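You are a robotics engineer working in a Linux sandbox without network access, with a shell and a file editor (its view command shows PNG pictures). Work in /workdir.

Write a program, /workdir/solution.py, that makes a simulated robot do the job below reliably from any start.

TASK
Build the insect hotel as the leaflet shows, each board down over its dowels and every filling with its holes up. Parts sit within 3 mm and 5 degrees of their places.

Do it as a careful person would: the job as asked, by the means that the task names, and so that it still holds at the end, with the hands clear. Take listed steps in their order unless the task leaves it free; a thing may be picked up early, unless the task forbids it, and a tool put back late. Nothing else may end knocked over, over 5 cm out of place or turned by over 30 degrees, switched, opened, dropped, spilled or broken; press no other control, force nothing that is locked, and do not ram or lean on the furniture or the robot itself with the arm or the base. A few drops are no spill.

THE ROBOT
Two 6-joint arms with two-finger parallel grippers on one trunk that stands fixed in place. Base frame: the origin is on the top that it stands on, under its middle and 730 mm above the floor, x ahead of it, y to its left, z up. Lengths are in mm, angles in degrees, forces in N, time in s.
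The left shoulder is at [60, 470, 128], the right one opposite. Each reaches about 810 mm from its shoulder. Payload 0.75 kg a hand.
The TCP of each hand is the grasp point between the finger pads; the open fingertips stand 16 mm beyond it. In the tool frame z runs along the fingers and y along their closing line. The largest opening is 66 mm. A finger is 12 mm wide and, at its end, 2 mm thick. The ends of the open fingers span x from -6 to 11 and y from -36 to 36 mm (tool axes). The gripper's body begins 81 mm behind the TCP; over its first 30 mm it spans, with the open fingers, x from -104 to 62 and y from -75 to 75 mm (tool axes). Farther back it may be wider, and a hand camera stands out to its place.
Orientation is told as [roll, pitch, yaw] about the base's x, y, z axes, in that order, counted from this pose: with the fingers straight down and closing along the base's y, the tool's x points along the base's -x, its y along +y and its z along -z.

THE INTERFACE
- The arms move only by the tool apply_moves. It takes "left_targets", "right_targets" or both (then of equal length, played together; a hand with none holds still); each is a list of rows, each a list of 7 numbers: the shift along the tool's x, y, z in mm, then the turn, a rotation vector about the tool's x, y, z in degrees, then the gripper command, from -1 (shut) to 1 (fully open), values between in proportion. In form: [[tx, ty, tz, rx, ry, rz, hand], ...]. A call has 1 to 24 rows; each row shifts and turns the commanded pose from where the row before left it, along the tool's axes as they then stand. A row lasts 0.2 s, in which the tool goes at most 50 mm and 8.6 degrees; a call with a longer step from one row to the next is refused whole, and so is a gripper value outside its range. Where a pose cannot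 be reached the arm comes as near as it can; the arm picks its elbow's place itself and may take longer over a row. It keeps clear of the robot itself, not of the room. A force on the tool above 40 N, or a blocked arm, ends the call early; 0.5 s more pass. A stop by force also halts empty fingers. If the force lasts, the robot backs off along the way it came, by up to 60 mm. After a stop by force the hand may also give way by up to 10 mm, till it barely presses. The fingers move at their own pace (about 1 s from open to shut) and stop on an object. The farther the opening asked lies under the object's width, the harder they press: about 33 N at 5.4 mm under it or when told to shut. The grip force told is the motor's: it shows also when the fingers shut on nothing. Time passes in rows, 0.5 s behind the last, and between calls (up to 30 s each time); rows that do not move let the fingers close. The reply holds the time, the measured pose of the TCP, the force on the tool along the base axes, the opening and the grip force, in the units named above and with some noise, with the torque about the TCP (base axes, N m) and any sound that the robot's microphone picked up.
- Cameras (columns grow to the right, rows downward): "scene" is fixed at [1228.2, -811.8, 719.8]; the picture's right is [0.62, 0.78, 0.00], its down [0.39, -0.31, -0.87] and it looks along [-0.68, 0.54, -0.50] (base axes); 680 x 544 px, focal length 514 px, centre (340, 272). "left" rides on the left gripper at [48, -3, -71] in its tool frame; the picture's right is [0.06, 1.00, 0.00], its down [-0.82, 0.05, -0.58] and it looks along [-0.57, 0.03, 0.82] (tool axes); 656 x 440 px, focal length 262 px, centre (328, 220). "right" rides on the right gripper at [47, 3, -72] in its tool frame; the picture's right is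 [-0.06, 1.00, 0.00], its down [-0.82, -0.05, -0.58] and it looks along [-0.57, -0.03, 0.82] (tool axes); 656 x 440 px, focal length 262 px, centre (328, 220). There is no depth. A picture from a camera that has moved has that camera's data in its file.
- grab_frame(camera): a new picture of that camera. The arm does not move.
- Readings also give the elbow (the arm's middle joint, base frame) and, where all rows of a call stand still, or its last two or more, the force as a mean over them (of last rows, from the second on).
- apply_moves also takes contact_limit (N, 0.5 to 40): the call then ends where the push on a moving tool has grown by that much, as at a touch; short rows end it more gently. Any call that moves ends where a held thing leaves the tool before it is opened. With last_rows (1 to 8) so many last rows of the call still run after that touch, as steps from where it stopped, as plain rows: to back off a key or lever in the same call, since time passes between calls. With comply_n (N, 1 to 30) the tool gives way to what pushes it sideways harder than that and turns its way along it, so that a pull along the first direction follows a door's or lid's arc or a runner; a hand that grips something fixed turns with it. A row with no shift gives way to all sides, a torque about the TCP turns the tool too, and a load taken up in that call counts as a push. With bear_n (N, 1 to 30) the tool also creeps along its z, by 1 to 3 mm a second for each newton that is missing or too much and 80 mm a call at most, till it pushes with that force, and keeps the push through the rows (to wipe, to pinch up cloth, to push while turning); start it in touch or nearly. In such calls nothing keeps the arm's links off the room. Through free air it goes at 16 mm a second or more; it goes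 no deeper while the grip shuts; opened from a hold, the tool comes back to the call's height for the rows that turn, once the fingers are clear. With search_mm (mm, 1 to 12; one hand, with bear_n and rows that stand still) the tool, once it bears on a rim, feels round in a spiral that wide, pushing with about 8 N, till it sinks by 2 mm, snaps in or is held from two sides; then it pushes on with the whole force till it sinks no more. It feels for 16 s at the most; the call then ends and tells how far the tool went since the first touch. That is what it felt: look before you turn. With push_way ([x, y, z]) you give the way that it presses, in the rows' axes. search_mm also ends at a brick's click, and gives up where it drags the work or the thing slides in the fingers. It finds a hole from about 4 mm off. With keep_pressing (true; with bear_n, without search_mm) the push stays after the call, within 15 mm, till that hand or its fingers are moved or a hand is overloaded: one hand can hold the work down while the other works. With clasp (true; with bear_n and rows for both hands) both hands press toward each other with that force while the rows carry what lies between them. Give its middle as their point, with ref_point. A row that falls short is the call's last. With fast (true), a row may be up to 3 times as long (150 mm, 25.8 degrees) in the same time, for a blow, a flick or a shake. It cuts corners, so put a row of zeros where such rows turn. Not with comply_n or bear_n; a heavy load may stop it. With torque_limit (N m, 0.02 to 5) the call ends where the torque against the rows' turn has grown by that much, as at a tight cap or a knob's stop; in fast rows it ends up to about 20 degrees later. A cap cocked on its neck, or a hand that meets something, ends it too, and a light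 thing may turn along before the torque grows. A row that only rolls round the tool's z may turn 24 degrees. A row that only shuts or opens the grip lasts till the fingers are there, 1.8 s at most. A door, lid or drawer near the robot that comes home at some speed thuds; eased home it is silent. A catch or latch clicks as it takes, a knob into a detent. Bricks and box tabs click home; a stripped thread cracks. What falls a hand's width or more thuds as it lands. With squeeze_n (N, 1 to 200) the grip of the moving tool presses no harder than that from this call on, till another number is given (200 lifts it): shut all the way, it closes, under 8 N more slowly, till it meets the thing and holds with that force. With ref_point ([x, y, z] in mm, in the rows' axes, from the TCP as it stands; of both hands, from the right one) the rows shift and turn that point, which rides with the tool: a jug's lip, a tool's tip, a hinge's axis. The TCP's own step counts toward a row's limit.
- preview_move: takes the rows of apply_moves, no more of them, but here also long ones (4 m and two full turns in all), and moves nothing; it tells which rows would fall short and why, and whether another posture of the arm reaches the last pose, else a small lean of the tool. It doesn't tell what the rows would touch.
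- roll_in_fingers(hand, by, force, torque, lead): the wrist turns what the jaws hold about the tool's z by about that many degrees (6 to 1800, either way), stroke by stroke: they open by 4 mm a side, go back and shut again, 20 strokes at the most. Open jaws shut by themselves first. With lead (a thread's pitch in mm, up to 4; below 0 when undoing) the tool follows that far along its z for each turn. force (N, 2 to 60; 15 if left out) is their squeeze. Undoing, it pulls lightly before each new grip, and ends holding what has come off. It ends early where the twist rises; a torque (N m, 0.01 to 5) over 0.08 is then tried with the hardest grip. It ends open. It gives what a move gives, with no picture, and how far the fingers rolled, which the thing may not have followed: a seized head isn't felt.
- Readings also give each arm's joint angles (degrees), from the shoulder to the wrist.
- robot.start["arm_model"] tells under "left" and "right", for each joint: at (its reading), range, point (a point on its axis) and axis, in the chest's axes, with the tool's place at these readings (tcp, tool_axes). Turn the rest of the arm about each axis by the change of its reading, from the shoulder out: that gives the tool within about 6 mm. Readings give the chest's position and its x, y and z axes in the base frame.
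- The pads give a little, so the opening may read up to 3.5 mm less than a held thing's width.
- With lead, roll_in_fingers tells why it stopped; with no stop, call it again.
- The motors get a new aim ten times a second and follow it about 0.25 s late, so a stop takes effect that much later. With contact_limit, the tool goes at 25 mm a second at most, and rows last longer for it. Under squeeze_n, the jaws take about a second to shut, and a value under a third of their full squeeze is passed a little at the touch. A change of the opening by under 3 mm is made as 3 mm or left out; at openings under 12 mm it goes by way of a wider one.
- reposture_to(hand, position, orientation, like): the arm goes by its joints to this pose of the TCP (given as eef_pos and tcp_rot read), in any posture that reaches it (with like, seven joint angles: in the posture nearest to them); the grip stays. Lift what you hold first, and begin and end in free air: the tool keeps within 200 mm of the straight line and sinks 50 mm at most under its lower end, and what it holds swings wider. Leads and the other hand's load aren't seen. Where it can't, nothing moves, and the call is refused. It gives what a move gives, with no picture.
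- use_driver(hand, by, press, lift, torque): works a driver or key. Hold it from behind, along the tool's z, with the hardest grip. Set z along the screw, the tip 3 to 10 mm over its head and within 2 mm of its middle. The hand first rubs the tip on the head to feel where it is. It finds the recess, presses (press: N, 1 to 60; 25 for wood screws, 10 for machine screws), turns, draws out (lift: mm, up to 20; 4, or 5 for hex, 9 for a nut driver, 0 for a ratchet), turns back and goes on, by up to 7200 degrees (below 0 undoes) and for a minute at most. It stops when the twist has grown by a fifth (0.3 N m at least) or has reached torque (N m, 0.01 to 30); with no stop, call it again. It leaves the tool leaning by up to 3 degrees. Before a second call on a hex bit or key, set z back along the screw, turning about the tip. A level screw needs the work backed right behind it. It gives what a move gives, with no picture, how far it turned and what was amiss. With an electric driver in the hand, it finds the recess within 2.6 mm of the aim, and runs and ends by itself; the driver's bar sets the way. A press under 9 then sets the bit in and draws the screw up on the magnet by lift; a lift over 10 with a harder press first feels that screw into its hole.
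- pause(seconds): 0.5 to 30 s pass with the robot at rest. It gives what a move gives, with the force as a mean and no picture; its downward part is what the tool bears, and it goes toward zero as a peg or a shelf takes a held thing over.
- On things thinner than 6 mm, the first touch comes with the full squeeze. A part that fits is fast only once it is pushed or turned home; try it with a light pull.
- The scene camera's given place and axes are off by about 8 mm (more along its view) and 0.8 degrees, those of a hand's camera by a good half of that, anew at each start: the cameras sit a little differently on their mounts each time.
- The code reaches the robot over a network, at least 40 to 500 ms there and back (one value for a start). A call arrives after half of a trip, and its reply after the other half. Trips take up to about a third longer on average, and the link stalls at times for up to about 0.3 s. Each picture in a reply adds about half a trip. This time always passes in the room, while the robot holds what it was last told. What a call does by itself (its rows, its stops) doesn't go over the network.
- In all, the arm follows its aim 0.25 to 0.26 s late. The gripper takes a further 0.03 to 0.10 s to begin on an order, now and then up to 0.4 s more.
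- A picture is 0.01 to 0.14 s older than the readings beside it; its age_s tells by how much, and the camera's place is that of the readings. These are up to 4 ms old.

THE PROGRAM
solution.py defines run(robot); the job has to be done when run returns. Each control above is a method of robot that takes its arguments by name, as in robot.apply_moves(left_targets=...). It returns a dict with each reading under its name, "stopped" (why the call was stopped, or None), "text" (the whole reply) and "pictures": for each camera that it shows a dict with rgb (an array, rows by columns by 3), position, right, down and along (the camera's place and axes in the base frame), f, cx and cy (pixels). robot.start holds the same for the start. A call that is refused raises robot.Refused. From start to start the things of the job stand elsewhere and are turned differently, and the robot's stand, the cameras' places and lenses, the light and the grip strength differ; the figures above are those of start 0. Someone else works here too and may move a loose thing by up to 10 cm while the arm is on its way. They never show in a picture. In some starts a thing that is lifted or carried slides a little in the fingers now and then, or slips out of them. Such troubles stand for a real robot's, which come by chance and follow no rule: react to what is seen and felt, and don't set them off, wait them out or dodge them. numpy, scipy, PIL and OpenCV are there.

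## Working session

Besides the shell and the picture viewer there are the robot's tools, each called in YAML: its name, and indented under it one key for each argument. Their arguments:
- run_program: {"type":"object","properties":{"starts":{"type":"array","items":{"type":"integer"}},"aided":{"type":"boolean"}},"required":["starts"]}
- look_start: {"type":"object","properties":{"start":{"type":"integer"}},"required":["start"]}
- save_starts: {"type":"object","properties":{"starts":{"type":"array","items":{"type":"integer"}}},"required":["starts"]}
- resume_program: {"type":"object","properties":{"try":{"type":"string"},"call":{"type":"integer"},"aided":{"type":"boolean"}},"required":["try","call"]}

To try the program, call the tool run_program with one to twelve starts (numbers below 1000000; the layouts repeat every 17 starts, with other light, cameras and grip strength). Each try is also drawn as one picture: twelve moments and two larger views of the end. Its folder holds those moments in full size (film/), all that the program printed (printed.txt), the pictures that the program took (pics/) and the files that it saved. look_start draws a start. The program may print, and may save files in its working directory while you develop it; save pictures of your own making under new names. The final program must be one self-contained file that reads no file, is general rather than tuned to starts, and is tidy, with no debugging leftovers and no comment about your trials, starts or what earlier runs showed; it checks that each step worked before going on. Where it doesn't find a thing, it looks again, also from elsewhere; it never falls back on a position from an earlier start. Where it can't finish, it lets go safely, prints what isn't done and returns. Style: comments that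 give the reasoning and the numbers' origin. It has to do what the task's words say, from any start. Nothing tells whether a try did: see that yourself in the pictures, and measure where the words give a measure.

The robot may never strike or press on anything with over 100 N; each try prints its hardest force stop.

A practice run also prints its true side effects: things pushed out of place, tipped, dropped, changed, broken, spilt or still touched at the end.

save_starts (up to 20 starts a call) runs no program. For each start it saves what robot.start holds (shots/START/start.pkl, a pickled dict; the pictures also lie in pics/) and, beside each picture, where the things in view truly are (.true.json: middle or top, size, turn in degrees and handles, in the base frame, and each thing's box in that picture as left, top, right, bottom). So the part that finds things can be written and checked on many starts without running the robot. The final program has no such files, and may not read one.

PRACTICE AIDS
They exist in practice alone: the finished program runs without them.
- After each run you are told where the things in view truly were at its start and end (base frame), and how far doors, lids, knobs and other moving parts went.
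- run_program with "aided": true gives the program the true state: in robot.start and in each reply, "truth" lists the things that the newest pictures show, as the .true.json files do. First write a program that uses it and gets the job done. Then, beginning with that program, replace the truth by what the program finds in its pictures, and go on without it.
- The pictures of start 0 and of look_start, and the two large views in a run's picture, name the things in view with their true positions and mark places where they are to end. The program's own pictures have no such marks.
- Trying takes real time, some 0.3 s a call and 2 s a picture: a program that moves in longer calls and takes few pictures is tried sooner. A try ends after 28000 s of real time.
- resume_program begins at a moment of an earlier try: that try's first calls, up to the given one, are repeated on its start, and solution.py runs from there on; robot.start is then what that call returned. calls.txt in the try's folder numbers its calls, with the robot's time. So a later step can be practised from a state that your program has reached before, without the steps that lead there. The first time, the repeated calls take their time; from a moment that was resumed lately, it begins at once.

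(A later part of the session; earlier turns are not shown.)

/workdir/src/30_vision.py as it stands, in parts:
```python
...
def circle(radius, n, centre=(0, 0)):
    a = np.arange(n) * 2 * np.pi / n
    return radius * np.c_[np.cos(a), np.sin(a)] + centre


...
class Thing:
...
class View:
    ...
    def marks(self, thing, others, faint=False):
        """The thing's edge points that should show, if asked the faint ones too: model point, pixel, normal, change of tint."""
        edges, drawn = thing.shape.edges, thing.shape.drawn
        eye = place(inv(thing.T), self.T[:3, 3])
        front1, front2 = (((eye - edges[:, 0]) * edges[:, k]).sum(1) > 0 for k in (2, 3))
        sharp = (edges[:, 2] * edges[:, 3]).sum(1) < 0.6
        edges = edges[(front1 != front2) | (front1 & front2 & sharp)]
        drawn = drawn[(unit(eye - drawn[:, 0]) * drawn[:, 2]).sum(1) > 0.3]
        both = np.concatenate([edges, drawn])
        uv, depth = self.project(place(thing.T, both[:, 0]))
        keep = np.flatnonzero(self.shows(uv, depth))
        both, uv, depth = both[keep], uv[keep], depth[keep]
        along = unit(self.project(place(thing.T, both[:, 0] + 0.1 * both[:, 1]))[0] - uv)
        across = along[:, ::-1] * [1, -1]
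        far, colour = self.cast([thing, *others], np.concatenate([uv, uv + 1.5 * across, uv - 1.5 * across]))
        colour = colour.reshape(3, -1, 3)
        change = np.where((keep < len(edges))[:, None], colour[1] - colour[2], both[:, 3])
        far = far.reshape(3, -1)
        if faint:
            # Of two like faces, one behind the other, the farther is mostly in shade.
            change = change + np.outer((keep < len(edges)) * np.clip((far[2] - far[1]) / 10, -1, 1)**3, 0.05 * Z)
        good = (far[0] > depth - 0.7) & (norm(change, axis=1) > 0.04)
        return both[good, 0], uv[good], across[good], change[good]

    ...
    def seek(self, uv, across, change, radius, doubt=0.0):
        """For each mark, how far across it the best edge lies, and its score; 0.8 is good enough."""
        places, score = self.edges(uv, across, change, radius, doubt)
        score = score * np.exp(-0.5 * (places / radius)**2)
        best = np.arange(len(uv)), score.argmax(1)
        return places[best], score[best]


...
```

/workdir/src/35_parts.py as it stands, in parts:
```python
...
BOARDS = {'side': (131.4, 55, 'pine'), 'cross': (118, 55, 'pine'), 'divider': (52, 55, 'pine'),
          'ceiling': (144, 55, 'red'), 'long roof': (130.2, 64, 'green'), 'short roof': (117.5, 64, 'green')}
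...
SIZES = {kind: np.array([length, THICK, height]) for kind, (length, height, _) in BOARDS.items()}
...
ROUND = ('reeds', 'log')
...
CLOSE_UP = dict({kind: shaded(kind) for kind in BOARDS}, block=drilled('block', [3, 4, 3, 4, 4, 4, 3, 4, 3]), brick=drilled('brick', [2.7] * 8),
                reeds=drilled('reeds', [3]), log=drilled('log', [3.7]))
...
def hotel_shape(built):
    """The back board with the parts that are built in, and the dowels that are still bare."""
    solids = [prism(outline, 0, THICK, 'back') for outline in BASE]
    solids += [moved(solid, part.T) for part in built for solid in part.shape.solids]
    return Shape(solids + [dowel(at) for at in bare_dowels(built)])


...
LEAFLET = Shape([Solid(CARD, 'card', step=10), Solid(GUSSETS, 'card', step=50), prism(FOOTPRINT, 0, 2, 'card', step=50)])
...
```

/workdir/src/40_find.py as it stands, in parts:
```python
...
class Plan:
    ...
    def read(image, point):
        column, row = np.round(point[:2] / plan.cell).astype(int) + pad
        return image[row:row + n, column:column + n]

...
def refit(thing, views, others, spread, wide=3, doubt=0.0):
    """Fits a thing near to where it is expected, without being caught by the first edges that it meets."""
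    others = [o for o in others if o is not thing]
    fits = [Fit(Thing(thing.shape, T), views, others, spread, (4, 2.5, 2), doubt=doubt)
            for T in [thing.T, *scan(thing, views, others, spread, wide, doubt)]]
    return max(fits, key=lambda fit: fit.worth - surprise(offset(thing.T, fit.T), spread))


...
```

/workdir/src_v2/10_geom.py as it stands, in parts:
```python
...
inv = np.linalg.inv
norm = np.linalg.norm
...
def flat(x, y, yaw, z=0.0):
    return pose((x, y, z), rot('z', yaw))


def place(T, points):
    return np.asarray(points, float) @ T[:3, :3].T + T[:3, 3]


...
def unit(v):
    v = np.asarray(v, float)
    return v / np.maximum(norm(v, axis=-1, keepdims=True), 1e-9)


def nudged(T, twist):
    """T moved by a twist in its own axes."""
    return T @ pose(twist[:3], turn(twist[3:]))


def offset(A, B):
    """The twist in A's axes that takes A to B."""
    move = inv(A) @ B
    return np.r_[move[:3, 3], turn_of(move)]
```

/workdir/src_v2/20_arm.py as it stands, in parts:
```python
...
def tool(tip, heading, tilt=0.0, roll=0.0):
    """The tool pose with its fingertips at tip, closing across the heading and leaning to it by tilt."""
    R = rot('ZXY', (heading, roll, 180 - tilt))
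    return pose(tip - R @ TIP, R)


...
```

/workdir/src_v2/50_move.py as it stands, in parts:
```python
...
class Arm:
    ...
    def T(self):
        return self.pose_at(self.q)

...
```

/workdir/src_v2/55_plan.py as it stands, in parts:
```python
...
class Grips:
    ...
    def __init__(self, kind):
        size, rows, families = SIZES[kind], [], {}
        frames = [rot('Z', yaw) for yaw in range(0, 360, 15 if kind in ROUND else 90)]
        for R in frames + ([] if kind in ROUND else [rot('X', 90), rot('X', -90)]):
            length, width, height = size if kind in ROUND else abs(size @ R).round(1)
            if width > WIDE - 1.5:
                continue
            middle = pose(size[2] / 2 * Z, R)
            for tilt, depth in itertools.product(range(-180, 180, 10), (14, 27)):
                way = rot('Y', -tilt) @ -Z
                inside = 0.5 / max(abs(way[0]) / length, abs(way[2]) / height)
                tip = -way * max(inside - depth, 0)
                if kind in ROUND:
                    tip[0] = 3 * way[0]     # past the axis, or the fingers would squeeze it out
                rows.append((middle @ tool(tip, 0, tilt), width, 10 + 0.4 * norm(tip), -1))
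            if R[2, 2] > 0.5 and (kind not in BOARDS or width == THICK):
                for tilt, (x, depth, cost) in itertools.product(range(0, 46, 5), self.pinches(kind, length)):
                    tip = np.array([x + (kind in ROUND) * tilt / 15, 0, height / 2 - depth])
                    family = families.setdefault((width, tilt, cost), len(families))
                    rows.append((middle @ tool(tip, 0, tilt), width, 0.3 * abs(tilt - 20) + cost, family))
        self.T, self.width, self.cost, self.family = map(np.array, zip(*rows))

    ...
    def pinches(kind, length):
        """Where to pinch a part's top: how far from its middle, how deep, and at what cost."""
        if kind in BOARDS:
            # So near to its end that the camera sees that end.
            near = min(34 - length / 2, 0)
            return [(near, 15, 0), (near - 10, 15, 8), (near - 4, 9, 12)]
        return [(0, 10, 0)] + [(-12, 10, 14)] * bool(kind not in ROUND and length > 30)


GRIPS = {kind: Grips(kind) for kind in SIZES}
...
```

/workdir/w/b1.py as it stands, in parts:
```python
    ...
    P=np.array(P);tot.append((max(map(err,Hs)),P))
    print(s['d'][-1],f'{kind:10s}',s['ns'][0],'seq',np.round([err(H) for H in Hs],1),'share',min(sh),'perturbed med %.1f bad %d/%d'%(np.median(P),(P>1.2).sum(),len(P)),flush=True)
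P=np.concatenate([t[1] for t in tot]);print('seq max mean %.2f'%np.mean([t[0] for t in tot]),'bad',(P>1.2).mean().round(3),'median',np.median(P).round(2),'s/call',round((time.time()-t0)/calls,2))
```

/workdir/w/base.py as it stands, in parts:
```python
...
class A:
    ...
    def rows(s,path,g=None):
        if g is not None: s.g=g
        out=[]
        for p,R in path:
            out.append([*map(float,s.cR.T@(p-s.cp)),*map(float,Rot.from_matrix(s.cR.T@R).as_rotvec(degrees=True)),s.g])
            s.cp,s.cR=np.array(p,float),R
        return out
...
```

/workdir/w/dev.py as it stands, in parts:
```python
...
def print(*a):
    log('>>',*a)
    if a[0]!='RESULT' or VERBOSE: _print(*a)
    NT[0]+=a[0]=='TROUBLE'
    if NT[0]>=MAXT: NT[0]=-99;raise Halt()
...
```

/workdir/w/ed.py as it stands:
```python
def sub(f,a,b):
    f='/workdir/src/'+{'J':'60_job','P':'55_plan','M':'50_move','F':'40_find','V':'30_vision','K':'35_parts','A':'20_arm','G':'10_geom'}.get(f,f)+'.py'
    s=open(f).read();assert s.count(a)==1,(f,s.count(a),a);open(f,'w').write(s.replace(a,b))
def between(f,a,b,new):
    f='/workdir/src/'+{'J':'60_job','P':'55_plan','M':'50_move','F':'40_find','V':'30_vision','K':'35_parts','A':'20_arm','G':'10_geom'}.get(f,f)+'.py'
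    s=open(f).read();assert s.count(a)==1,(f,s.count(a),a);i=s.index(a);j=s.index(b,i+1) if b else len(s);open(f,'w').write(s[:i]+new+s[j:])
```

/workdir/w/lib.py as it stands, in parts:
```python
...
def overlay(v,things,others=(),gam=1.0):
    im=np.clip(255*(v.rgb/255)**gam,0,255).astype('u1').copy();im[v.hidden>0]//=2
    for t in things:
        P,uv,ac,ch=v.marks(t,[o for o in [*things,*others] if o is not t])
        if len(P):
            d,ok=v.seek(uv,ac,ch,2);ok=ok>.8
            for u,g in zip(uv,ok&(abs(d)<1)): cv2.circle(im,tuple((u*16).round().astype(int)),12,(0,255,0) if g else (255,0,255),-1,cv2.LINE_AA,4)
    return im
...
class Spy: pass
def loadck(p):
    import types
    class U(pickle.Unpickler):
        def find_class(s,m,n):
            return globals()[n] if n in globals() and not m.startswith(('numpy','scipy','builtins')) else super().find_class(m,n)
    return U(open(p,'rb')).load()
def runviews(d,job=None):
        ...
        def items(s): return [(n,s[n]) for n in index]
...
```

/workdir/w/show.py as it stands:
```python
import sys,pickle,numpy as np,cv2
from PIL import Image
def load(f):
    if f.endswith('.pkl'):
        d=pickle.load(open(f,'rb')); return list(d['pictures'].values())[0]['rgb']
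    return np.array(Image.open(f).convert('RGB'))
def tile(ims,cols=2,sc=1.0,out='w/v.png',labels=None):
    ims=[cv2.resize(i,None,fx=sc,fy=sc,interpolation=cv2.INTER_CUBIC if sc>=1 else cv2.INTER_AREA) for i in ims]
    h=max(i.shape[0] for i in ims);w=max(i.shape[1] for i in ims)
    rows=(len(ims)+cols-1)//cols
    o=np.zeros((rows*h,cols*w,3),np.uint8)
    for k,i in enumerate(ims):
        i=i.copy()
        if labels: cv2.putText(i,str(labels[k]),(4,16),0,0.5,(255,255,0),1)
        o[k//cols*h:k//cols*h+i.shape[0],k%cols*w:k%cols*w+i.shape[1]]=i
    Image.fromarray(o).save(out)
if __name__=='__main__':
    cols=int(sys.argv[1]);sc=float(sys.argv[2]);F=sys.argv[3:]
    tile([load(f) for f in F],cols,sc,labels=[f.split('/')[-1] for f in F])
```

```bash
cd /workdir; python3 - <<'E'
s=open('w/b1.py').read()
s=s.replace("(P>1.2).sum(),len(P)),flush=True)","(P>1.2).sum(),len(P)),P.round(1).tolist() if (P>1.2).any() else '',flush=True)")
open('w/b1.py','w').write(s)
E
python3 w/b1.py src divider,block,brick,reeds | cut -c1-200 | grep "\] *$"; cat > /tmp/z2.py <<'E'
exec(open('/workdir/w/lib.py').read())
ims=[];lab=[]
for f in sorted(glob.glob('/tmp/h?.pk')):
  for s in pickle.load(open(f,'rb')):
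    if s['ns'][0] not in (513,90): continue
    V=runviews(s['d']);job=loadck(s['ck']);kind=s['kind'];job.hotel.shape=hotel_shape(job.built);job.leaflet.shape=LEAFLET
    scene=[t for t in job.scene() if t.kind not in SIZES];H0=inv(GRIPS[kind].T[s['g']])
    for n,H,hot,c in s['rows']:
        v=V[n];job.hotel.T=hot;normal=abs(H[1,:3]);sp=np.r_[3-2*normal,1+3*normal]
        f=refit(Thing(CLOSE_UP[kind],v.tool@H0,kind),[v],scene,sp,3,.4);C=inv(f.info+np.diag(1/sp**2))
        print(s['d'][-1],kind,n,offset(H0,inv(v.tool)@f.T),'old',offset(H0,H),'sig',np.sqrt(np.diag(C)),f.count,round(f.share,2))
        P,uv,ac,ch=v.marks(Thing(CLOSE_UP[kind],f.T),scene,True);d,ok=v.seek(uv,ac,ch,2,.4);ok=ok>.8;im=np.clip(v.rgb*1.2,0,255).astype('u1')
        for u,g in zip(uv,ok&(abs(d)<1)): cv2.circle(im,tuple((u*16).round().astype(int)),14,(0,255,0) if g else (255,0,255),-1,cv2.LINE_AA,4)
        ims.append(im[:330,100:556]);lab.append(n)
show.tile(ims,2,1.4,labels=lab)
E
python3 /tmp/z2.py
```

```text
0 divider    305 seq [0.  0.  0.7 1. ] share 0.72 perturbed med 0.7 bad 4/12 [0.0, 0.0, 0.0, 1.7, 0.6, 0.2, 0.5, 2.3, 1.1, 0.7, 1.4, 1.3]
0 divider    348 seq [0. 0.] share 0.81 perturbed med 0.1 bad 1/6 [0.0, 0.1, 0.1, 0.1, 1.6, 0.2]
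0 divider    411 seq [0.1 0.  0.7 0.6 0.6] share 0.71 perturbed med 0.4 bad 1/12 [0.0, 0.1, 0.1, 0.2, 0.3, 0.4, 0.4, 1.0, 1.0, 1.9, 0.4, 0.7]
0 divider    449 seq [0.  0.1 0.2 0.2 0.1] share 0.82 perturbed med 0.6 bad 3/12 [0.0, 0.6, 0.1, 0.1, 0.1, 0.1, 0.7, 0.7, 0.7, 3.4, 5.4, 2.2]
0 brick      743 seq [0.1 0.1] share 0.79 perturbed med 0.1 bad 2/6 [0.1, 0.1, 0.1, 0.2, 2.1, 2.4]
0 reeds      777 seq [0. 0.] share 0.83 perturbed med 0.1 bad 1/6 [5.7, 0.0, 0.0, 0.2, 0.0, 0.1]
0 reeds      828 seq [0. 0.] share 0.77 perturbed med 0.1 bad 2/6 [2.9, 0.0, 0.0, 3.2, 0.2, 0.1]
0 reeds      853 seq [0.1 0.1] share 0.77 perturbed med 0.3 bad 2/6 [1.7, 0.1, 0.1, 1.6, 0.3, 0.4]
2 divider    234 seq [0.2 0.  0.1 0.6] share 0.85 perturbed med 0.3 bad 5/12 [1.6, 0.1, 0.1, 0.1, 0.3, 0.2, 2.0, 0.2, 0.2, 2.0, 1.2, 1.4]
2 divider    279 seq [0.  0.  0.1 0.1 0.2] share 0.9 perturbed med 0.1 bad 2/12 [0.0, 0.1, 0.1, 0.1, 0.1, 2.2, 0.1, 0.4, 0.3, 0.1, 2.7, 0.6]
2 block      513 seq [0.1 0.1] share 0.79 perturbed med 2.3 bad 4/6 [0.3, 2.4, 2.4, 2.4, 0.3, 2.2]
2 reeds      667 seq [0.1 0.1] share 0.82 perturbed med 0.1 bad 1/6 [0.1, 0.0, 0.1, 2.7, 0.2, 0.1]
2 reeds      740 seq [0.1 0.1] share 0.81 perturbed med 0.2 bad 1/6 [0.7, 0.1, 0.1, 1.4, 0.3, 0.2]
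0 side 90 [ 0.93  0.48 -0.84  0.7  -0.16  0.02] old [ 0.07  0.23 -0.85  0.43  0.02 -0.06] sig [0.69 0.2  0.15 0.23 0.11 0.08] 58 1.0
0 side 92 [-0.42  0.09 -0.45  0.27 -0.06 -0.13] old [-0.24  0.04 -0.37  0.23 -0.17 -0.17] sig [0.52 0.2  0.14 0.24 0.1  0.1 ] 60 0.8
2 block 513 [ 3.02  0.44 -4.61 13.17 -3.68  4.19] old [ 3.37  1.22  1.72  2.27 -2.91  2.05] sig [0.2  0.15 0.03 0.09 0.09 0.44] 108 0.8
2 block 515 [ 2.7   0.57 -4.54 13.16 -3.58  3.83] old [ 4.09  1.08  1.45  2.54 -3.74  3.27] sig [0.19 0.15 0.04 0.09 0.09 0.47] 108 0.8
```

View /workdir/w/v.png

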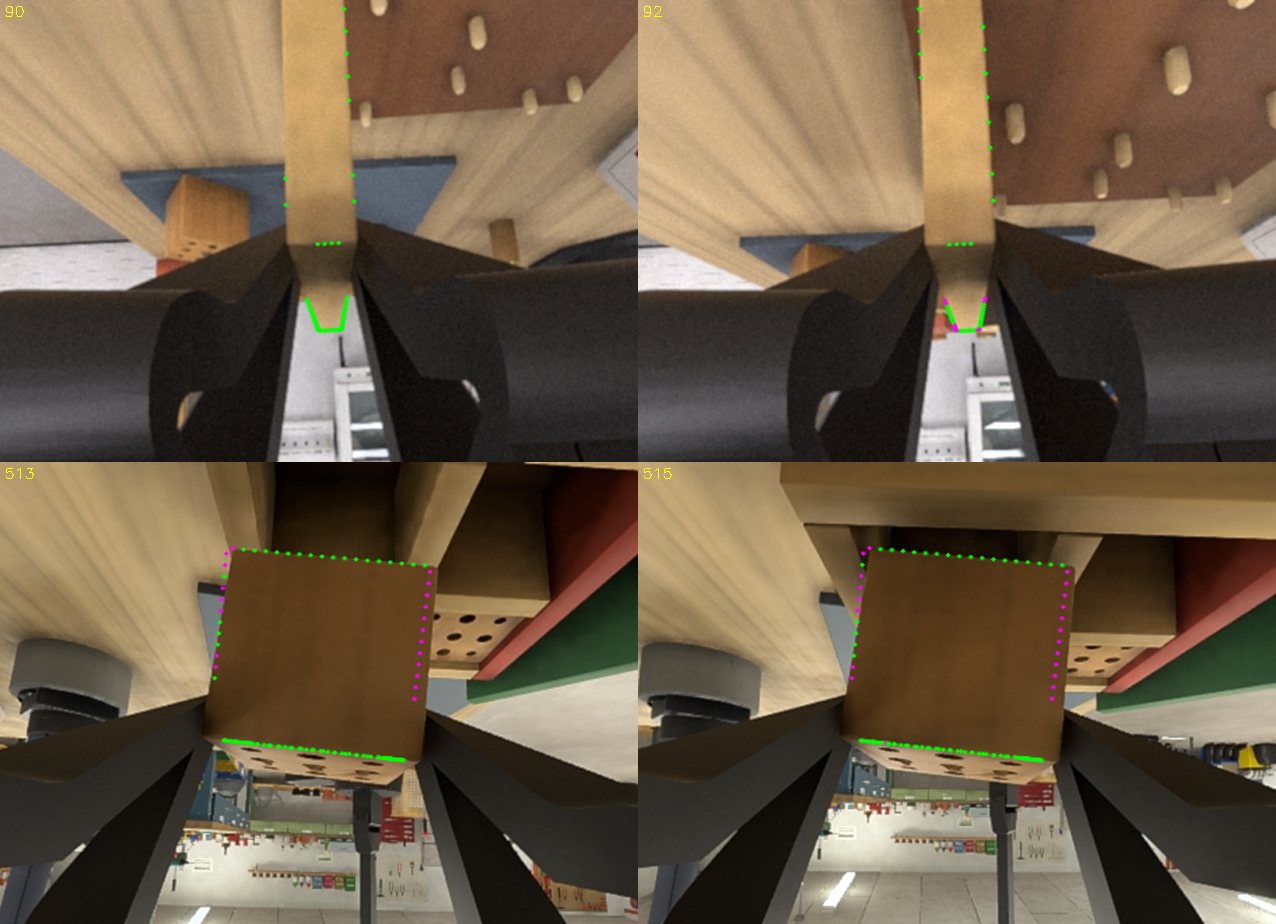

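```bash
cd /workdir; cat > /tmp/e.py <<'E'
exec(open('/workdir/w/ed.py').read())
between('V','        front1, front2 =','        drawn = drawn[','''        least, most = np.sort((unit(eye - edges[:, :1]) * edges[:, 2:]).sum(2)).T
        # The edges of a face that is seen edge-on fall together, and only the nearest of them counts.
        sharp = (edges[:, 2] * edges[:, 3]).sum(1) < 0.6
        edges = edges[np.where(sharp, most > 0.08, (least <= 0) & (most > 0))]
''')
between('V','        if faint:','        good = ','''        if faint:
            # Of two like faces, one behind the other, the farther is mostly in shade.
            like = (norm(change, axis=1) < 0.05) & (abs(far[2] - far[1]) > 10)
            change[like] = np.outer(np.sign(far[2] - far[1])[like], 0.05 * Z)
''')
sub('P','''                for tilt, (x, depth, cost) in itertools.product(range(0, 46, 5), self.pinches(kind, length)):
''','''                for tilt, x, depth, cost in self.pinches(kind, length):
''')
between('P','''        """Where to pinch a part's top''','''

GRIPS = ''','''        """How to pinch a part's top: with what tilt, how far from its middle, how deep, and at what cost."""
        for tilt in range(0, 46, 5):
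            if kind in BOARDS:
                # So near to its end that the camera sees that end down to its foot.
                near = min(min(34, 40 - tilt / 3) - length / 2, 0)
                yield from [(tilt, near, 15, 0), (tilt, near - 10, 15, 8), (tilt, near - 4, 9, 12)]
            else:
                yield from [(tilt, 0, 10, 0)] + [(tilt, -12, 10, 14)] * bool(kind not in ROUND and length > 30)
''')
E
python3 /tmp/e.py
cat > w/b2.py <<'E'
# hotel tracking benchmark
exec(open('/workdir/w/lib.py').read())
rng=np.random.default_rng(1);R={0:[],.4:[]};t0=time.time()
for f in sorted(glob.glob('/tmp/h?.pk')):
  for s in pickle.load(open(f,'rb')):
    V=runviews(s['d']);job=loadck(s['ck']);kind=s['kind'];job.hotel.shape=hotel_shape(job.built);job.leaflet.shape=LEAFLET
    scene=[t for t in job.scene() if t.kind not in SIZES];rows=s['rows']+([(321,*s['rows'][-1][1:])] if s['ns'][0]==305 else [])
    for doubt in R:
      out=[]
      for n,H,hot,c in rows[1:]:
        v=V[n];part=Thing(CLOSE_UP[kind],v.tool@H,kind);sp=(2,2,1.5,.4,.4,.7);F=[]
        for k in (0,2,2,25):
            job.hotel.T=nudged(hot,np.r_[k*unit(rng.normal(size=2)),0,0,0,k*.3*rng.normal()]);F.append(refit(job.hotel,[v],scene+[part],sp,3,doubt))
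        at=place(inv(hot)@part.T,np.zeros(3));d=lambda f:norm((place(f.T,at)-place(F[0].T,at))[:2])
        out.append((F[0].share,norm((place(hot,at)-place(F[0].T,at))[:2]),max(d(F[1]),d(F[2])),F[3].share*(d(F[3])>2),F[0].count));R[doubt].append(out[-1])
      o=np.array(out);print(s['d'][-1],f'{kind:10s}',doubt,'share',o[:,0].min().round(2),'vs old',o[:,1].max().round(1),'pert',o[:,2].max().round(1),'wrong',o[:,3].max().round(2),int(o[:,4].min()),end=' | ' if not doubt else '\n',flush=True)
for k,r in R.items(): r=np.array(r);print(k,r.mean(0),r.min(0),r.max(0))
print(time.time()-t0)
E
export OMP_NUM_THREADS=1 OPENBLAS_NUM_THREADS=1; (python3 w/b1.py src > /tmp/o2.txt 2>&1 &) ; python3 w/b2.py; tail -1 /tmp/o2.txt; grep block /tmp/o2.txt
```

```text
0 side       0 share 0.87 vs old 0.0 pert 0.1 wrong 0.13 227 | 0 side       0.4 share 0.87 vs old 0.0 pert 0.1 wrong 0.19 244
0 side       0 share 0.73 vs old 0.3 pert 0.4 wrong 0.08 240 | 0 side       0.4 share 0.76 vs old 0.3 pert 0.6 wrong 0.36 240
0 cross      0 share 0.69 vs old 0.4 pert 0.4 wrong 0.12 224 | 0 cross      0.4 share 0.79 vs old 0.3 pert 0.3 wrong 0.3 219
0 cross      0 share 0.68 vs old 0.1 pert 0.0 wrong 0.18 316 | 0 cross      0.4 share 0.74 vs old 0.2 pert 0.1 wrong 0.2 318
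0 divider    0 share 0.4 vs old 0.6 pert 0.1 wrong 0.38 272 | 0 divider    0.4 share 0.52 vs old 0.6 pert 0.7 wrong 0.34 291
0 divider    0 share 0.74 vs old 0.0 pert 0.0 wrong 0.23 325 | 0 divider    0.4 share 0.82 vs old 0.0 pert 0.1 wrong 0.22 330
0 divider    0 share 0.46 vs old 0.0 pert 0.0 wrong 0.16 263 | 0 divider    0.4 share 0.54 vs old 0.1 pert 0.6 wrong 0.26 264
0 divider    0 share 0.53 vs old 0.1 pert 0.0 wrong 0.22 185 | 0 divider    0.4 share 0.72 vs old 0.1 pert 0.1 wrong 0.31 185
0 ceiling    0 share 0.65 vs old 0.1 pert 0.1 wrong 0.17 225 | 0 ceiling    0.4 share 0.72 vs old 0.3 pert 0.3 wrong 0.26 235
0 long roof  0 share 0.06 vs old 0.6 pert 3.5 wrong 0.08 372 | 0 long roof  0.4 share 0.17 vs old 5.5 pert 4.9 wrong 0.15 353
0 short roof 0 share 0.54 vs old 0.1 pert 0.1 wrong 0.2 220 | 0 short roof 0.4 share 0.58 vs old 0.1 pert 0.1 wrong 0.39 221
0 block      0 share 0.76 vs old 0.0 pert 0.0 wrong 0.27 254 | 0 block      0.4 share 0.79 vs old 0.0 pert 0.1 wrong 0.26 254
0 block      0 share 0.8 vs old 0.0 pert 0.0 wrong 0.12 319 | 0 block      0.4 share 0.83 vs old 0.0 pert 0.0 wrong 0.36 319
0 brick      0 share 0.81 vs old 0.0 pert 0.0 wrong 0.07 374 | 0 brick      0.4 share 0.88 vs old 0.2 pert 0.0 wrong 0.44 376
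0 brick      0 share 0.77 vs old 0.0 pert 0.0 wrong 0.39 301 | 0 brick      0.4 share 0.88 vs old 0.1 pert 0.0 wrong 0.34 301
0 reeds      0 share 0.72 vs old 0.1 pert 0.0 wrong 0.3 479 | 0 reeds      0.4 share 0.81 vs old 0.1 pert 0.0 wrong 0.45 479
0 reeds      0 share 0.73 vs old 0.0 pert 0.0 wrong 0.31 511 | 0 reeds      0.4 share 0.81 vs old 0.0 pert 0.0 wrong 0.31 510
0 reeds      0 share 0.72 vs old 0.1 pert 0.0 wrong 0.2 509 | 0 reeds      0.4 share 0.83 vs old 0.0 pert 0.0 wrong 0.17 510
0 reeds      0 share 0.73 vs old 0.1 pert 0.0 wrong 0.19 517 | 0 reeds      0.4 share 0.81 vs old 0.1 pert 0.0 wrong 0.22 522
0 log        0 share 0.77 vs old 3.3 pert 0.7 wrong 0.28 114 | 0 log        0.4 share 0.75 vs old 3.5 pert 0.8 wrong 0.59 119
2 side       0 share 0.84 vs old 0.0 pert 0.0 wrong 0.21 294 | 2 side       0.4 share 0.91 vs old 0.0 pert 0.0 wrong 0.17 294
2 side       0 share 0.73 vs old 0.1 pert 0.1 wrong 0.04 240 | 2 side       0.4 share 0.82 vs old 0.3 pert 0.1 wrong 0.16 243
2 cross      0 share 0.71 vs old 0.4 pert 0.0 wrong 0.37 251 | 2 cross      0.4 share 0.82 vs old 0.3 pert 0.1 wrong 0.3 251
2 cross      0 share 0.73 vs old 0.0 pert 0.1 wrong 0.15 391 | 2 cross      0.4 share 0.81 vs old 0.2 pert 0.4 wrong 0.27 392
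2 divider    0 share 0.71 vs old 0.0 pert 0.2 wrong 0.24 270 | 2 divider    0.4 share 0.75 vs old 0.0 pert 0.0 wrong 0.32 270
2 divider    0 share 0.74 vs old 0.1 pert 0.1 wrong 0.31 316 | 2 divider    0.4 share 0.86 vs old 0.1 pert 0.0 wrong 0.21 316
2 ceiling    0 share 0.67 vs old 0.2 pert 0.0 wrong 0.18 329 | 2 ceiling    0.4 share 0.8 vs old 0.1 pert 0.0 wrong 0.27 332
2 long roof  0 share 0.71 vs old 0.1 pert 0.0 wrong 0.53 233 | 2 long roof  0.4 share 0.83 vs old 0.4 pert 0.0 wrong 0.52 236
2 short roof 0 share 0.65 vs old 0.1 pert 0.0 wrong 0.25 340 | 2 short roof 0.4 share 0.7 vs old 0.1 pert 0.1 wrong 0.29 340
2 block      0 share 0.8 vs old 0.0 pert 0.0 wrong 0.26 318 | 2 block      0.4 share 0.83 vs old 0.1 pert 0.0 wrong 0.25 318
2 block      0 share 0.76 vs old 0.0 pert 0.1 wrong 0.0 452 | 2 block      0.4 share 0.87 vs old 0.3 pert 0.1 wrong 0.47 452
2 brick      0 share 0.89 vs old 0.0 pert 0.0 wrong 0.24 414 | 2 brick      0.4 share 0.9 vs old 0.0 pert 0.0 wrong 0.14 413
2 brick      0 share 0.81 vs old 0.0 pert 0.0 wrong 0.0 350 | 2 brick      0.4 share 0.9 vs old 0.0 pert 0.0 wrong 0.33 353
2 reeds      0 share 0.75 vs old 0.0 pert 0.0 wrong 0.25 610 | 2 reeds      0.4 share 0.8 vs old 0.0 pert 0.0 wrong 0.28 610
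2 reeds      0 share 0.77 vs old 0.0 pert 0.1 wrong 0.24 583 | 2 reeds      0.4 share 0.83 vs old 0.1 pert 0.0 wrong 0.33 583
2 reeds      0 share 0.81 vs old 0.0 pert 0.0 wrong 0.36 622 | 2 reeds      0.4 share 0.89 vs old 0.1 pert 0.0 wrong 0.26 628
2 reeds      0 share 0.74 vs old 0.0 pert 0.0 wrong 0.23 616 | 2 reeds      0.4 share 0.78 vs old 0.0 pert 0.0 wrong 0.24 623
2 log        0 share 0.73 vs old 0.2 pert 0.1 wrong 0.21 195 | 2 log        0.4 share 0.74 vs old 0.1 pert 0.2 wrong 0.45 194
0 [  0.73   0.12   0.1    0.17 343.75] [  0.06   0.     0.     0.   114.  ] [  0.93   3.25   3.48   0.53 622.  ]
0.4 [  0.8    0.2    0.15   0.24 346.33] [  0.17   0.01   0.     0.08 119.  ] [  0.95   5.5    4.95   0.59 628.  ]
75.95814538002014
seq max mean 0.18 bad 0.083 median 0.13 s/call 0.06
0 block      646 seq [0. 0.] share 0.88 perturbed med 0.1 bad 0/6 
0 block      672 seq [0. 0.] share 0.84 perturbed med 0.0 bad 0/6 
2 block      483 seq [0. 0.] share 0.92 perturbed med 0.1 bad 0/6 
2 block      513 seq [0.2 0.2] share 0.82 perturbed med 0.2 bad 0/6 
```

```bash
cd /workdir; grep -E "^\[(87[5-9]|88[0-9]|89[0-9]|90[0-9]) " runs/026_start0/log.txt | cut -c1-150 | grep -E "fit|AIM|sink|RESULT"; R=runs/026_start0/ov; python3 w/show.py 2 1.0 $R/0879_*.jpg $R/0881_*.jpg
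```

```text
[879 1520s] fit 0879_2 log [-0.2  0.4  0.6  0.   0.1  0.4] 61 0.95
[879 1520s] fit 0879_3 hotel [-1.4  2.5 -1.5 -0.   0.2  0.1] 87 0.97
[879 1520s] AIM foot [-2.  -2.1 75.4] up [0.6 1.5] yaw -29.9 max 76.9
[881 1522s] fit 0881_4 log [-0.  -0.   0.1 -0.1 -0.   0.1] 62 0.95
[881 1522s] fit 0881_5 hotel [-0.9  0.7 -0.2 -0.  -0.1 -0.3] 104 0.86
[881 1522s] AIM foot [-0.5 -0.1 63.6] up [-0.   0.2] yaw -29.8 max 64.4
[886 1532s] l sink 25.0 False [ 0.5  0.1 -0.4 -0.2 -0.2  0. ] F [  9.3 -12.    0.4]
[888 1533s] fit 0888_6 log [ 0.  -0.   0.  -0.1 -0.1  0. ] 63 0.94
[888 1533s] fit 0888_7 hotel [ 1.2 -0.3  0.2  0.   0.1  0.2] 88 0.97
[888 1533s] AIM foot [-0.4  1.4 71. ] up [-0.  -0.3] yaw -30.3 max 71.9
[894 1544s] l sink 25.0 False [ 0.3 -0.7 -0.8 -0.6 -0.7  0.1] F [  8.6 -11.    2.5]
[896 1545s] fit 0896_8 log [ 0.3 -0.5 -0.  -0.5 -0.3  0.1] 65 0.97
[896 1545s] fit 0896_9 hotel [-0.5  0.2  0.  -0.1  0.2 -0. ] 82 0.98
[896 1545s] AIM foot [-2.9  1.  75.4] up [ 0.4 -0.9] yaw -30.0 max 76.5
[899 1551s] l sink 25.0 False [ 0.4 -0.7 -0.2 -0.4 -0.4  0. ] F [  9.4 -10.8   2.9]
[901 1552s] fit 0901_0 log [ 0.1 -0.1  0.1 -0.3 -0.2  0.1] 66 0.98
[901 1552s] fit 0901_1 hotel [ 0.  -0.6  0.2  0.1 -0.1  0. ] 94 0.95
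[901 1552s] AIM foot [ 0.1  0.1 68.8] up [-0.4  0.2] yaw -30.0 max 69.6
[907 1563s] l sink 25.0 False [ 1.2  0.2 -1.1 -0.7 -0.6  0.1] F [  9.5 -12.5   3. ]
[909 1565s] fit 0909_2 log [ 0. -0.  0. -0. -0.  0.] 67 0.97
[909 1565s] fit 0909_3 hotel [ 0.1  0.8  0.1  0.  -0.1 -0.1] 89 0.98
[909 1565s] AIM foot [ 0.4 -0.3 73. ] up [-0.2 -0.2] yaw -29.8 max 73.8
```

View /workdir/w/v.png

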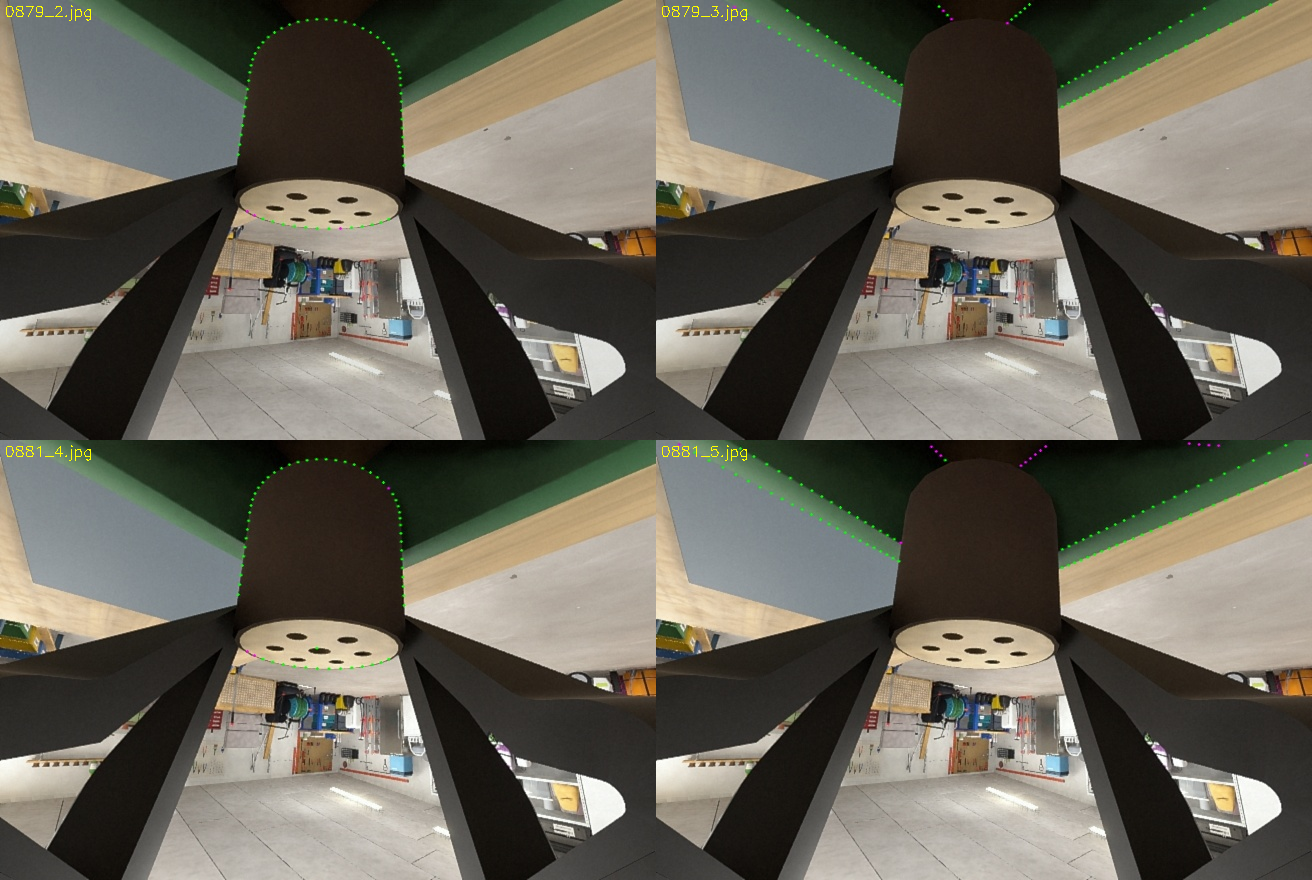

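```bash
cd /workdir; grep -E "^\[(86[0-9]|87[0-9]|88[0-9]|89[0-4]|91[0-9]|92[0-9]|93[0-9]|94[0-9]|95[0-9]) " runs/026_start0/log.txt | cut -c1-190 | grep -v "fit .* log" | head -70
```

```text
[860 1484s] fit 0860_5 reeds [ 0.2  0.1 -0.6  0.2  0.  -0. ] 27 0.81
[860 1484s] fit 0860_6 hotel [-0.7 -0.1  0.2 -0.2  0.2  0.1] 568 0.56
[860 1484s] AIM foot [-2.9 -2.8 39.8] up [0.2 0.5] yaw 30.1 max 39.9
[861 1489s] l slide 2 [403.  42.  99.] err [-1.  -0.3 -0.2  0.   0.2  0.3] dq [ -9   2  -3  -4  15 -36] F [ 1.4 -0.3  2.8] op 24.8 
[862 1491s] l insert 3 [404.  46.  86.] err [-0.5 -0.4  0.6  0.1 -0.1  0. ] dq [-13  -5  -3  22   6 -25] F [-1.6 -3.5  2.6] op 24.8 
[864 1493s] l grip 34.8 34.6
[865 1495s] l rise 4 [401.  45. 144.] err [-1.5 -0.5  2.9  0.   0.3 -0.3] dq [ -5  -7 -48 -34  74  39] F [ 0.4  0.1 -4.2] op 34.6 
[866 1498s] l travel 9 [366.  38. 141.] err [ 1.5  0.1 -1.6  0.3 -0.6  0.6] dq [-14  32 -10  81   1 -81] F [-4.   9.  -2.7] op 65.7 
[867 1498s] fit 0867_7 hotel [ 0.5  0.5 -0.2  0.2  0.   0. ] 983 0.79
[868 1503s] l travel 18 [413.  83. 142.] err [ 0.4 -0.7 -0.3 -0.8  0.4 -0.2] dq [ 32   6  14 -98 -26  75] F [ 5.3 -5.5  0.4] op 65.7 
[869 1503s] fit 0869_8 hotel [-0.2  0.3 -0.1 -0.2 -0.5 -0.3] 846 0.77
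[869 1503s] fit 0869_9 reeds [-0.6  0.4  0.3 -0.5  0.   0. ] 48 0.81
[869 1503s] >> RESULT reeds [-0.6  0.4  0.3 -0.5  0.   0. ] 0.3465970555827198
[869 1503s] CHECKPOINT 869
[869 1503s] STEP advance 17
[869 1503s] TAKE log [452.9 321.7   8.2] [-0. -0.  1.] grip 1720 [ 1.3 -2.3 40. ] way [ 0.4 -0.5 -0.8] skew 0 fam 8
[870 1507s] l travel 10 [447. 327. 151.] err [-2.3  0.8  4.9 -0.7 -0.4  0.3] dq [  27 -103   54  -74   12   25] F [ 6.  -1.  -0.8] op 65.7 
[872 1509s] l travel 2 [450. 326.  90.] err [-0.3 -0.1 -3.7 -0.2  0.7 -0.3] dq [ 19  69 -20 -21  57  37] F [1.7 0.4 1.9] op 65.7 
[874 1511s] l settle 4 [450. 325.  81.] err [-0.5 -0.9 -0.9  0.3  0.2 -0. ] dq [-27   8  -5  62 -14 -69] F [-0.7  0.7  1.9] op 65.7 
[875 1513s] l slide 3 [452. 327.  64.] err [ 0.8  0.9 -0.   0.2 -0.1  0.2] dq [  3   0  -5  21 -23 -23] F [1.7 0.  1.5] op 65.7 
[876 1514s] l grip 0 55.4
[877 1517s] l rise 7 [452. 330. 156.] err [ 0.1  1.7  3.7 -0.  -0.5 -0.2] dq [ 35 -46  -9 -11  35  47] F [ 1.1 -0.6 -5.1] op 55.4 
[878 1520s] l travel 11 [515. -53. 139.] err [  2.4  -0.4 -12.4   1.7   0.2  -0.1] dq [  -7  225 -249   85  166   11] F [-7.8  8.7 -2.5] op 55.4 
[879 1520s] fit 0879_3 hotel [-1.4  2.5 -1.5 -0.   0.2  0.1] 87 0.97
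[879 1520s] AIM foot [-2.  -2.1 75.4] up [0.6 1.5] yaw -29.9 max 76.9
[880 1522s] l slide 1 [516. -54. 127.] err [ 0.5 -0.4 -5.4  0.2  0.4 -0.1] dq [  7  60 -27 -28   4  18] F [ 10.6 -12.8   0.3] op 55.4 
[881 1522s] fit 0881_5 hotel [-0.9  0.7 -0.2 -0.  -0.1 -0.3] 104 0.86
[881 1522s] AIM foot [-0.5 -0.1 63.6] up [-0.   0.2] yaw -29.8 max 64.4
[882 1524s] l settle 4 [517. -55. 129.] err [-0.4 -0.7 -0.6 -0.2 -0.1  0.3] dq [-14 -14  47  33 -54 -57] F [  9.3 -12.2  -0.4] op 55.4 
[883 1526s] l settle 4 [516. -54. 129.] err [-1.1  0.3 -0.6 -0.2  0.2 -0.2] dq [  4 -40  90 -40 -51  26] F [  9.  -12.    0.2] op 55.4 
[884 1528s] l settle 4 [516. -53. 129.] err [-1.   0.4 -0.2 -0.1  0.1 -0.1] dq [  2 -41  84 -26 -45  16] F [ 10.5 -12.1   0.4] op 55.4 
[885 1531s] l settle 4 [518. -54. 129.] err [ 0.8 -0.4 -0.3 -0.1  0.1  0.2] dq [  2  33 -57   3  23 -30] F [ 7.5 -9.2 -0.7] op 55.4 
[886 1532s] l sink 25.0 False [ 0.5  0.1 -0.4 -0.2 -0.2  0. ] F [  9.3 -12.    0.4]
[887 1533s] l slide 1 [516. -55. 134.] err [-0.7 -1.2  1.9 -0.3 -0.2 -0. ] dq [-12 -15   5   4 -23 -12] F [ 1.1 -1.7 -3.8] op 55.4 
[888 1533s] fit 0888_7 hotel [ 1.2 -0.3  0.2  0.   0.1  0.2] 88 0.97
[888 1533s] AIM foot [-0.4  1.4 71. ] up [-0.  -0.3] yaw -30.3 max 71.9
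[889 1535s] l settle 4 [516. -53. 129.] err [ 0.   0.8 -0.8  0.4  0.1 -0.3] dq [  6  17 -32  -3  53  40] F [ 4.7 -5.9 -1.7] op 55.4 
[890 1538s] l settle 4 [516. -55. 129.] err [-0.3 -1.1 -0.8 -0.1  0.  -0. ] dq [ -7  16 -12  -2 -12  -8] F [  9.1 -10.4  -1. ] op 55.4 
[891 1540s] l settle 4 [516. -54. 129.] err [-0.   0.4 -0.8  0.1 -0.1  0.1] dq [ -4 -14  43  26 -28 -15] F [  8.9 -10.1  -0.5] op 55.4 
[892 1542s] l settle 4 [516. -54. 129.] err [ 0.3  0.2 -0.6 -0.1  0.1  0. ] dq [  7   3   4 -17  -5   5] F [ 10.1 -12.2   0.8] op 55.4 
[894 1544s] l sink 25.0 False [ 0.3 -0.7 -0.8 -0.6 -0.7  0.1] F [  8.6 -11.    2.5]
[910 1567s] l settle 4 [517. -55. 129.] err [ 0.7 -0.6 -1.1  0.  -0.1  0.1] dq [ -2  34 -42  13   4 -13] F [ 6.1 -7.2 -2. ] op 55.4 
[911 1569s] l settle 4 [517. -54. 129.] err [ 0.1  0.1 -1.6  0.  -0.1  0.1] dq [ -4 -11  53  20 -48 -13] F [ 10.3 -12.3   1.4] op 55.4 
[912 1571s] l settle 4 [516. -55. 131.] err [-0.6 -0.6  1.   0.2  0.1  0. ] dq [ -12   41 -107   19   93  -19] F [-0.7  1.4 -4.3] op 55.4 
[913 1573s] l settle 4 [516. -55. 129.] err [-0.2 -0.4 -1.7 -0.1 -0.  -0. ] dq [ -2  -1  36  -5 -39   3] F [ 10.4 -13.4   0. ] op 55.4 
[914 1574s] l sink 25.0 False [-0.1 -0.  -0.1 -0.2 -0.2  0.1] F [  9.7 -11.2   2.4]
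[915 1576s] l slide 1 [516. -55. 137.] err [-0.1 -0.1  4.8 -0.1 -0.1 -0.1] dq [ -1  -3 -81   0  69   7] F [-8.6 12.  -3.5] op 55.4 
[916 1576s] fit 0916_5 hotel [ 0.  -0.1 -0.7  0.   0.   0. ] 88 0.99
[916 1576s] AIM foot [-1.1  1.7 74.1] up [ 0.1 -1.3] yaw -30.1 max 75.4
[917 1578s] l settle 4 [517. -54. 130.] err [ 0.8  0.6  0.8  0.1 -0.4  0.2] dq [ -3 -13  15  47 -17 -18] F [ 2.4 -3.1 -1.6] op 55.4 
[918 1580s] l settle 4 [517. -54. 123.] err [ 0.5  0.6 -6.8  0.2  0.3  0.2] dq [  6  24  67   4 -52 -19] F [ 2.3 -2.3 -2.6] op 55.4 
[919 1582s] l settle 4 [517. -55. 125.] err [ 0.5 -0.2 -4.5  0.3  0.2 -0.3] dq [  6  60 -42 -16  18  43] F [ 4.8 -4.3 -3.3] op 55.4 
[920 1584s] l settle 4 [516. -54. 127.] err [ 0.4  0.5 -2.3 -0.   0.2  0.2] dq [  8   0  40 -13 -30 -10] F [ 7.9 -8.3 -1.4] op 55.4 
[922 1587s] l sink 25.0 False [-0.2 -0.1 -4.9 -0.3 -0.2  0. ] F [ 10.3 -11.8  -0.1]
[923 1588s] l slide 1 [515. -54. 131.] err [-1.2  1.1 -0.3  0.3 -0.2 -0.4] dq [ -2 -63 122   2 -45  51] F [-8.   8.  -3.5] op 55.4 
[924 1588s] fit 0924_7 hotel [ 0.2  0.  -0.3  0.2  0.   0. ] 99 0.92
[924 1588s] AIM foot [-1.2 -0.4 68.1] up [0.4 0.3] yaw -30.5 max 69.0
[925 1590s] l settle 4 [517. -56. 130.] err [ 0.6 -0.8  0.3  0.1  0.1 -0. ] dq [   2   73 -151   -7   89    5] F [ 0.3  0.2 -4.6] op 55.4 
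[926 1592s] l settle 4 [516. -55. 129.] err [-0.1 -0.3 -1.  -0.  -0.1  0.1] dq [ -8 -11  45  25 -43 -26] F [ 5.1 -5.  -2.3] op 55.4 
[927 1594s] l settle 4 [517. -54. 132.] err [ 0.2  0.3  2.5 -0.2 -0.1  0.1] dq [  3 -23   4  -1   1 -10] F [  7.7 -10.3  -0.6] op 55.4 
[928 1596s] l settle 4 [517. -55. 130.] err [ 0.5 -0.1  0.2 -0.1 -0.3 -0.1] dq [  0 -13  29   9 -38  14] F [ 6.5 -7.1 -1.6] op 55.4 
[930 1599s] l sink 25.0 False [ 0.4 -0.6 -1.2 -0.6 -0.5 -0. ] F [  8.7 -10.5   3.1]
[931 1600s] l slide 1 [515. -56. 137.] err [-1.2 -1.4  5.7 -0.7  0.2  0.4] dq [ -7 -21 -51 -31  30 -58] F [-9.  11.8 -2.8] op 55.4 
[932 1600s] fit 0932_9 hotel [-0.1 -0.2  0.4 -0.1 -0.1 -0. ] 90 0.93
[932 1600s] AIM foot [ 1.7  1.2 73.9] up [-0.5 -0.4] yaw -29.8 max 74.9
[933 1602s] l settle 4 [517. -53. 129.] err [ 1.2  0.8 -1.2 -0.  -0.2 -0.3] dq [ 18 -13  53 -26 -53  60] F [ 11.2 -12.2   1.4] op 55.4 
[934 1605s] l settle 4 [515. -54. 129.] err [-0.7 -0.7 -1.  -0.   0.1 -0.1] dq [ -7   0  18  -5 -17  -2] F [ 6.9 -8.7  0.2] op 55.4 
[935 1607s] l settle 4 [515. -55. 129.] err [-0.8 -0.9 -0.9  0.2 -0.   0. ] dq [-16  22 -30  24  18 -22] F [ 4.4 -5.  -0.9] op 55.4 
[936 1609s] l settle 4 [516. -54. 129.] err [ 0.2 -0.1 -0.7  0.1 -0.  -0.1] dq [ -1  24 -36   7  22   7] F [ 2.9 -2.6 -2.1] op 55.4 
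[941 1615s] l sink 25.0 True [ -1.4  -1.2 -22.   -0.4  -0.1  -0.3] F [ 10.  -10.9  -0.4]
```

```bash
cd /workdir; cat > /tmp/z3.py <<'E'
exec(open('/workdir/w/lib.py').read())
d='runs/026_start0';V=runviews(d);job=loadck(d+'/ck0869.pk');job.hotel.shape=hotel_shape(job.built);job.leaflet.shape=LEAFLET
scene=[t for t in job.scene() if t.kind not in SIZES];s=[s for s in pickle.load(open('/tmp/h0.pk','rb')) if s['kind']=='log'][0];H=s['rows'][0][1];H0=job.hotel.T.copy()
at=flat(0,102,0,76);ims=[]
for n in [n for n in V if n>=867 and n not in (871,873)]:
    v=V[n];part=Thing(CLOSE_UP['log'],v.tool@H,'log');job.hotel.T=H0
    if n<875 or n>944: part.T=H0@flat(0,102,0,12 if n>900 else 2000)
    sp=np.array((2,2,1.5,.4,.4,.7));f=refit(job.hotel,[v],scene+[part],sp);C=inv(f.info+np.diag(1/sp**2))
    print(n,offset(H0@at,f.T@at),'sig',np.sqrt(np.diag(C)),f.count,round(f.share,2))
    if n in (879,888): ims.append(overlay(v,[Thing(job.hotel.shape,f.T)],[part],.5)[:220])
show.tile(ims,1,2)
E
python3 /tmp/z3.py
```

```text
867 [ 0.29 -0.58  0.46  0.19  0.45  0.27] sig [0.05 0.06 0.06 0.04 0.04 0.03] 1017 0.78
869 [ 0.01 -0.03  0.01  0.   -0.02 -0.01] sig [0.04 0.06 0.05 0.04 0.04 0.02] 841 0.76
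879 [-1.41  2.57 -1.52 -0.05  0.13  0.11] sig [0.18 0.5  0.33 0.14 0.2  0.18] 88 0.94
881 [-2.02  5.91 -3.21  0.12  0.05 -0.06] sig [0.24 0.96 0.59 0.14 0.21 0.22] 107 0.81
888 [-1.1   3.15 -1.64 -0.11  0.12  0.16] sig [0.21 0.52 0.32 0.14 0.2  0.19] 88 0.97
896 [-1.52  3.04 -1.55 -0.19  0.15  0.02] sig [0.18 0.49 0.31 0.14 0.2  0.17] 83 0.99
901 [-1.66  2.37 -1.26 -0.08  0.07  0.02] sig [0.2  0.51 0.33 0.14 0.2  0.19] 93 0.92
909 [-1.45  2.88 -0.94 -0.03  0.05  0.02] sig [0.18 0.47 0.31 0.14 0.19 0.18] 90 0.94
916 [-1.41  3.26 -1.97 -0.08  0.08  0.03] sig [0.18 0.46 0.3  0.14 0.2  0.17] 89 0.97
924 [-1.42  2.63 -1.61  0.05  0.01  0.1 ] sig [0.19 0.52 0.35 0.13 0.2  0.19] 97 0.88
932 [-1.45  2.66 -1.43  0.01 -0.01  0.1 ] sig [0.17 0.44 0.3  0.14 0.19 0.17] 88 0.92
942 [-1.15 -0.22  0.11  0.2  -0.26 -0.48] sig [0.24 0.17 0.18 0.11 0.17 0.15] 144 0.63
948 [-0.54 -0.11  0.13  0.15  0.43  0.08] sig [0.06 0.06 0.06 0.04 0.05 0.04] 551 0.77
950 [-0.32  0.54  0.18  0.11 -0.17 -0.25] sig [0.05 0.06 0.06 0.05 0.05 0.04] 502 0.75
```

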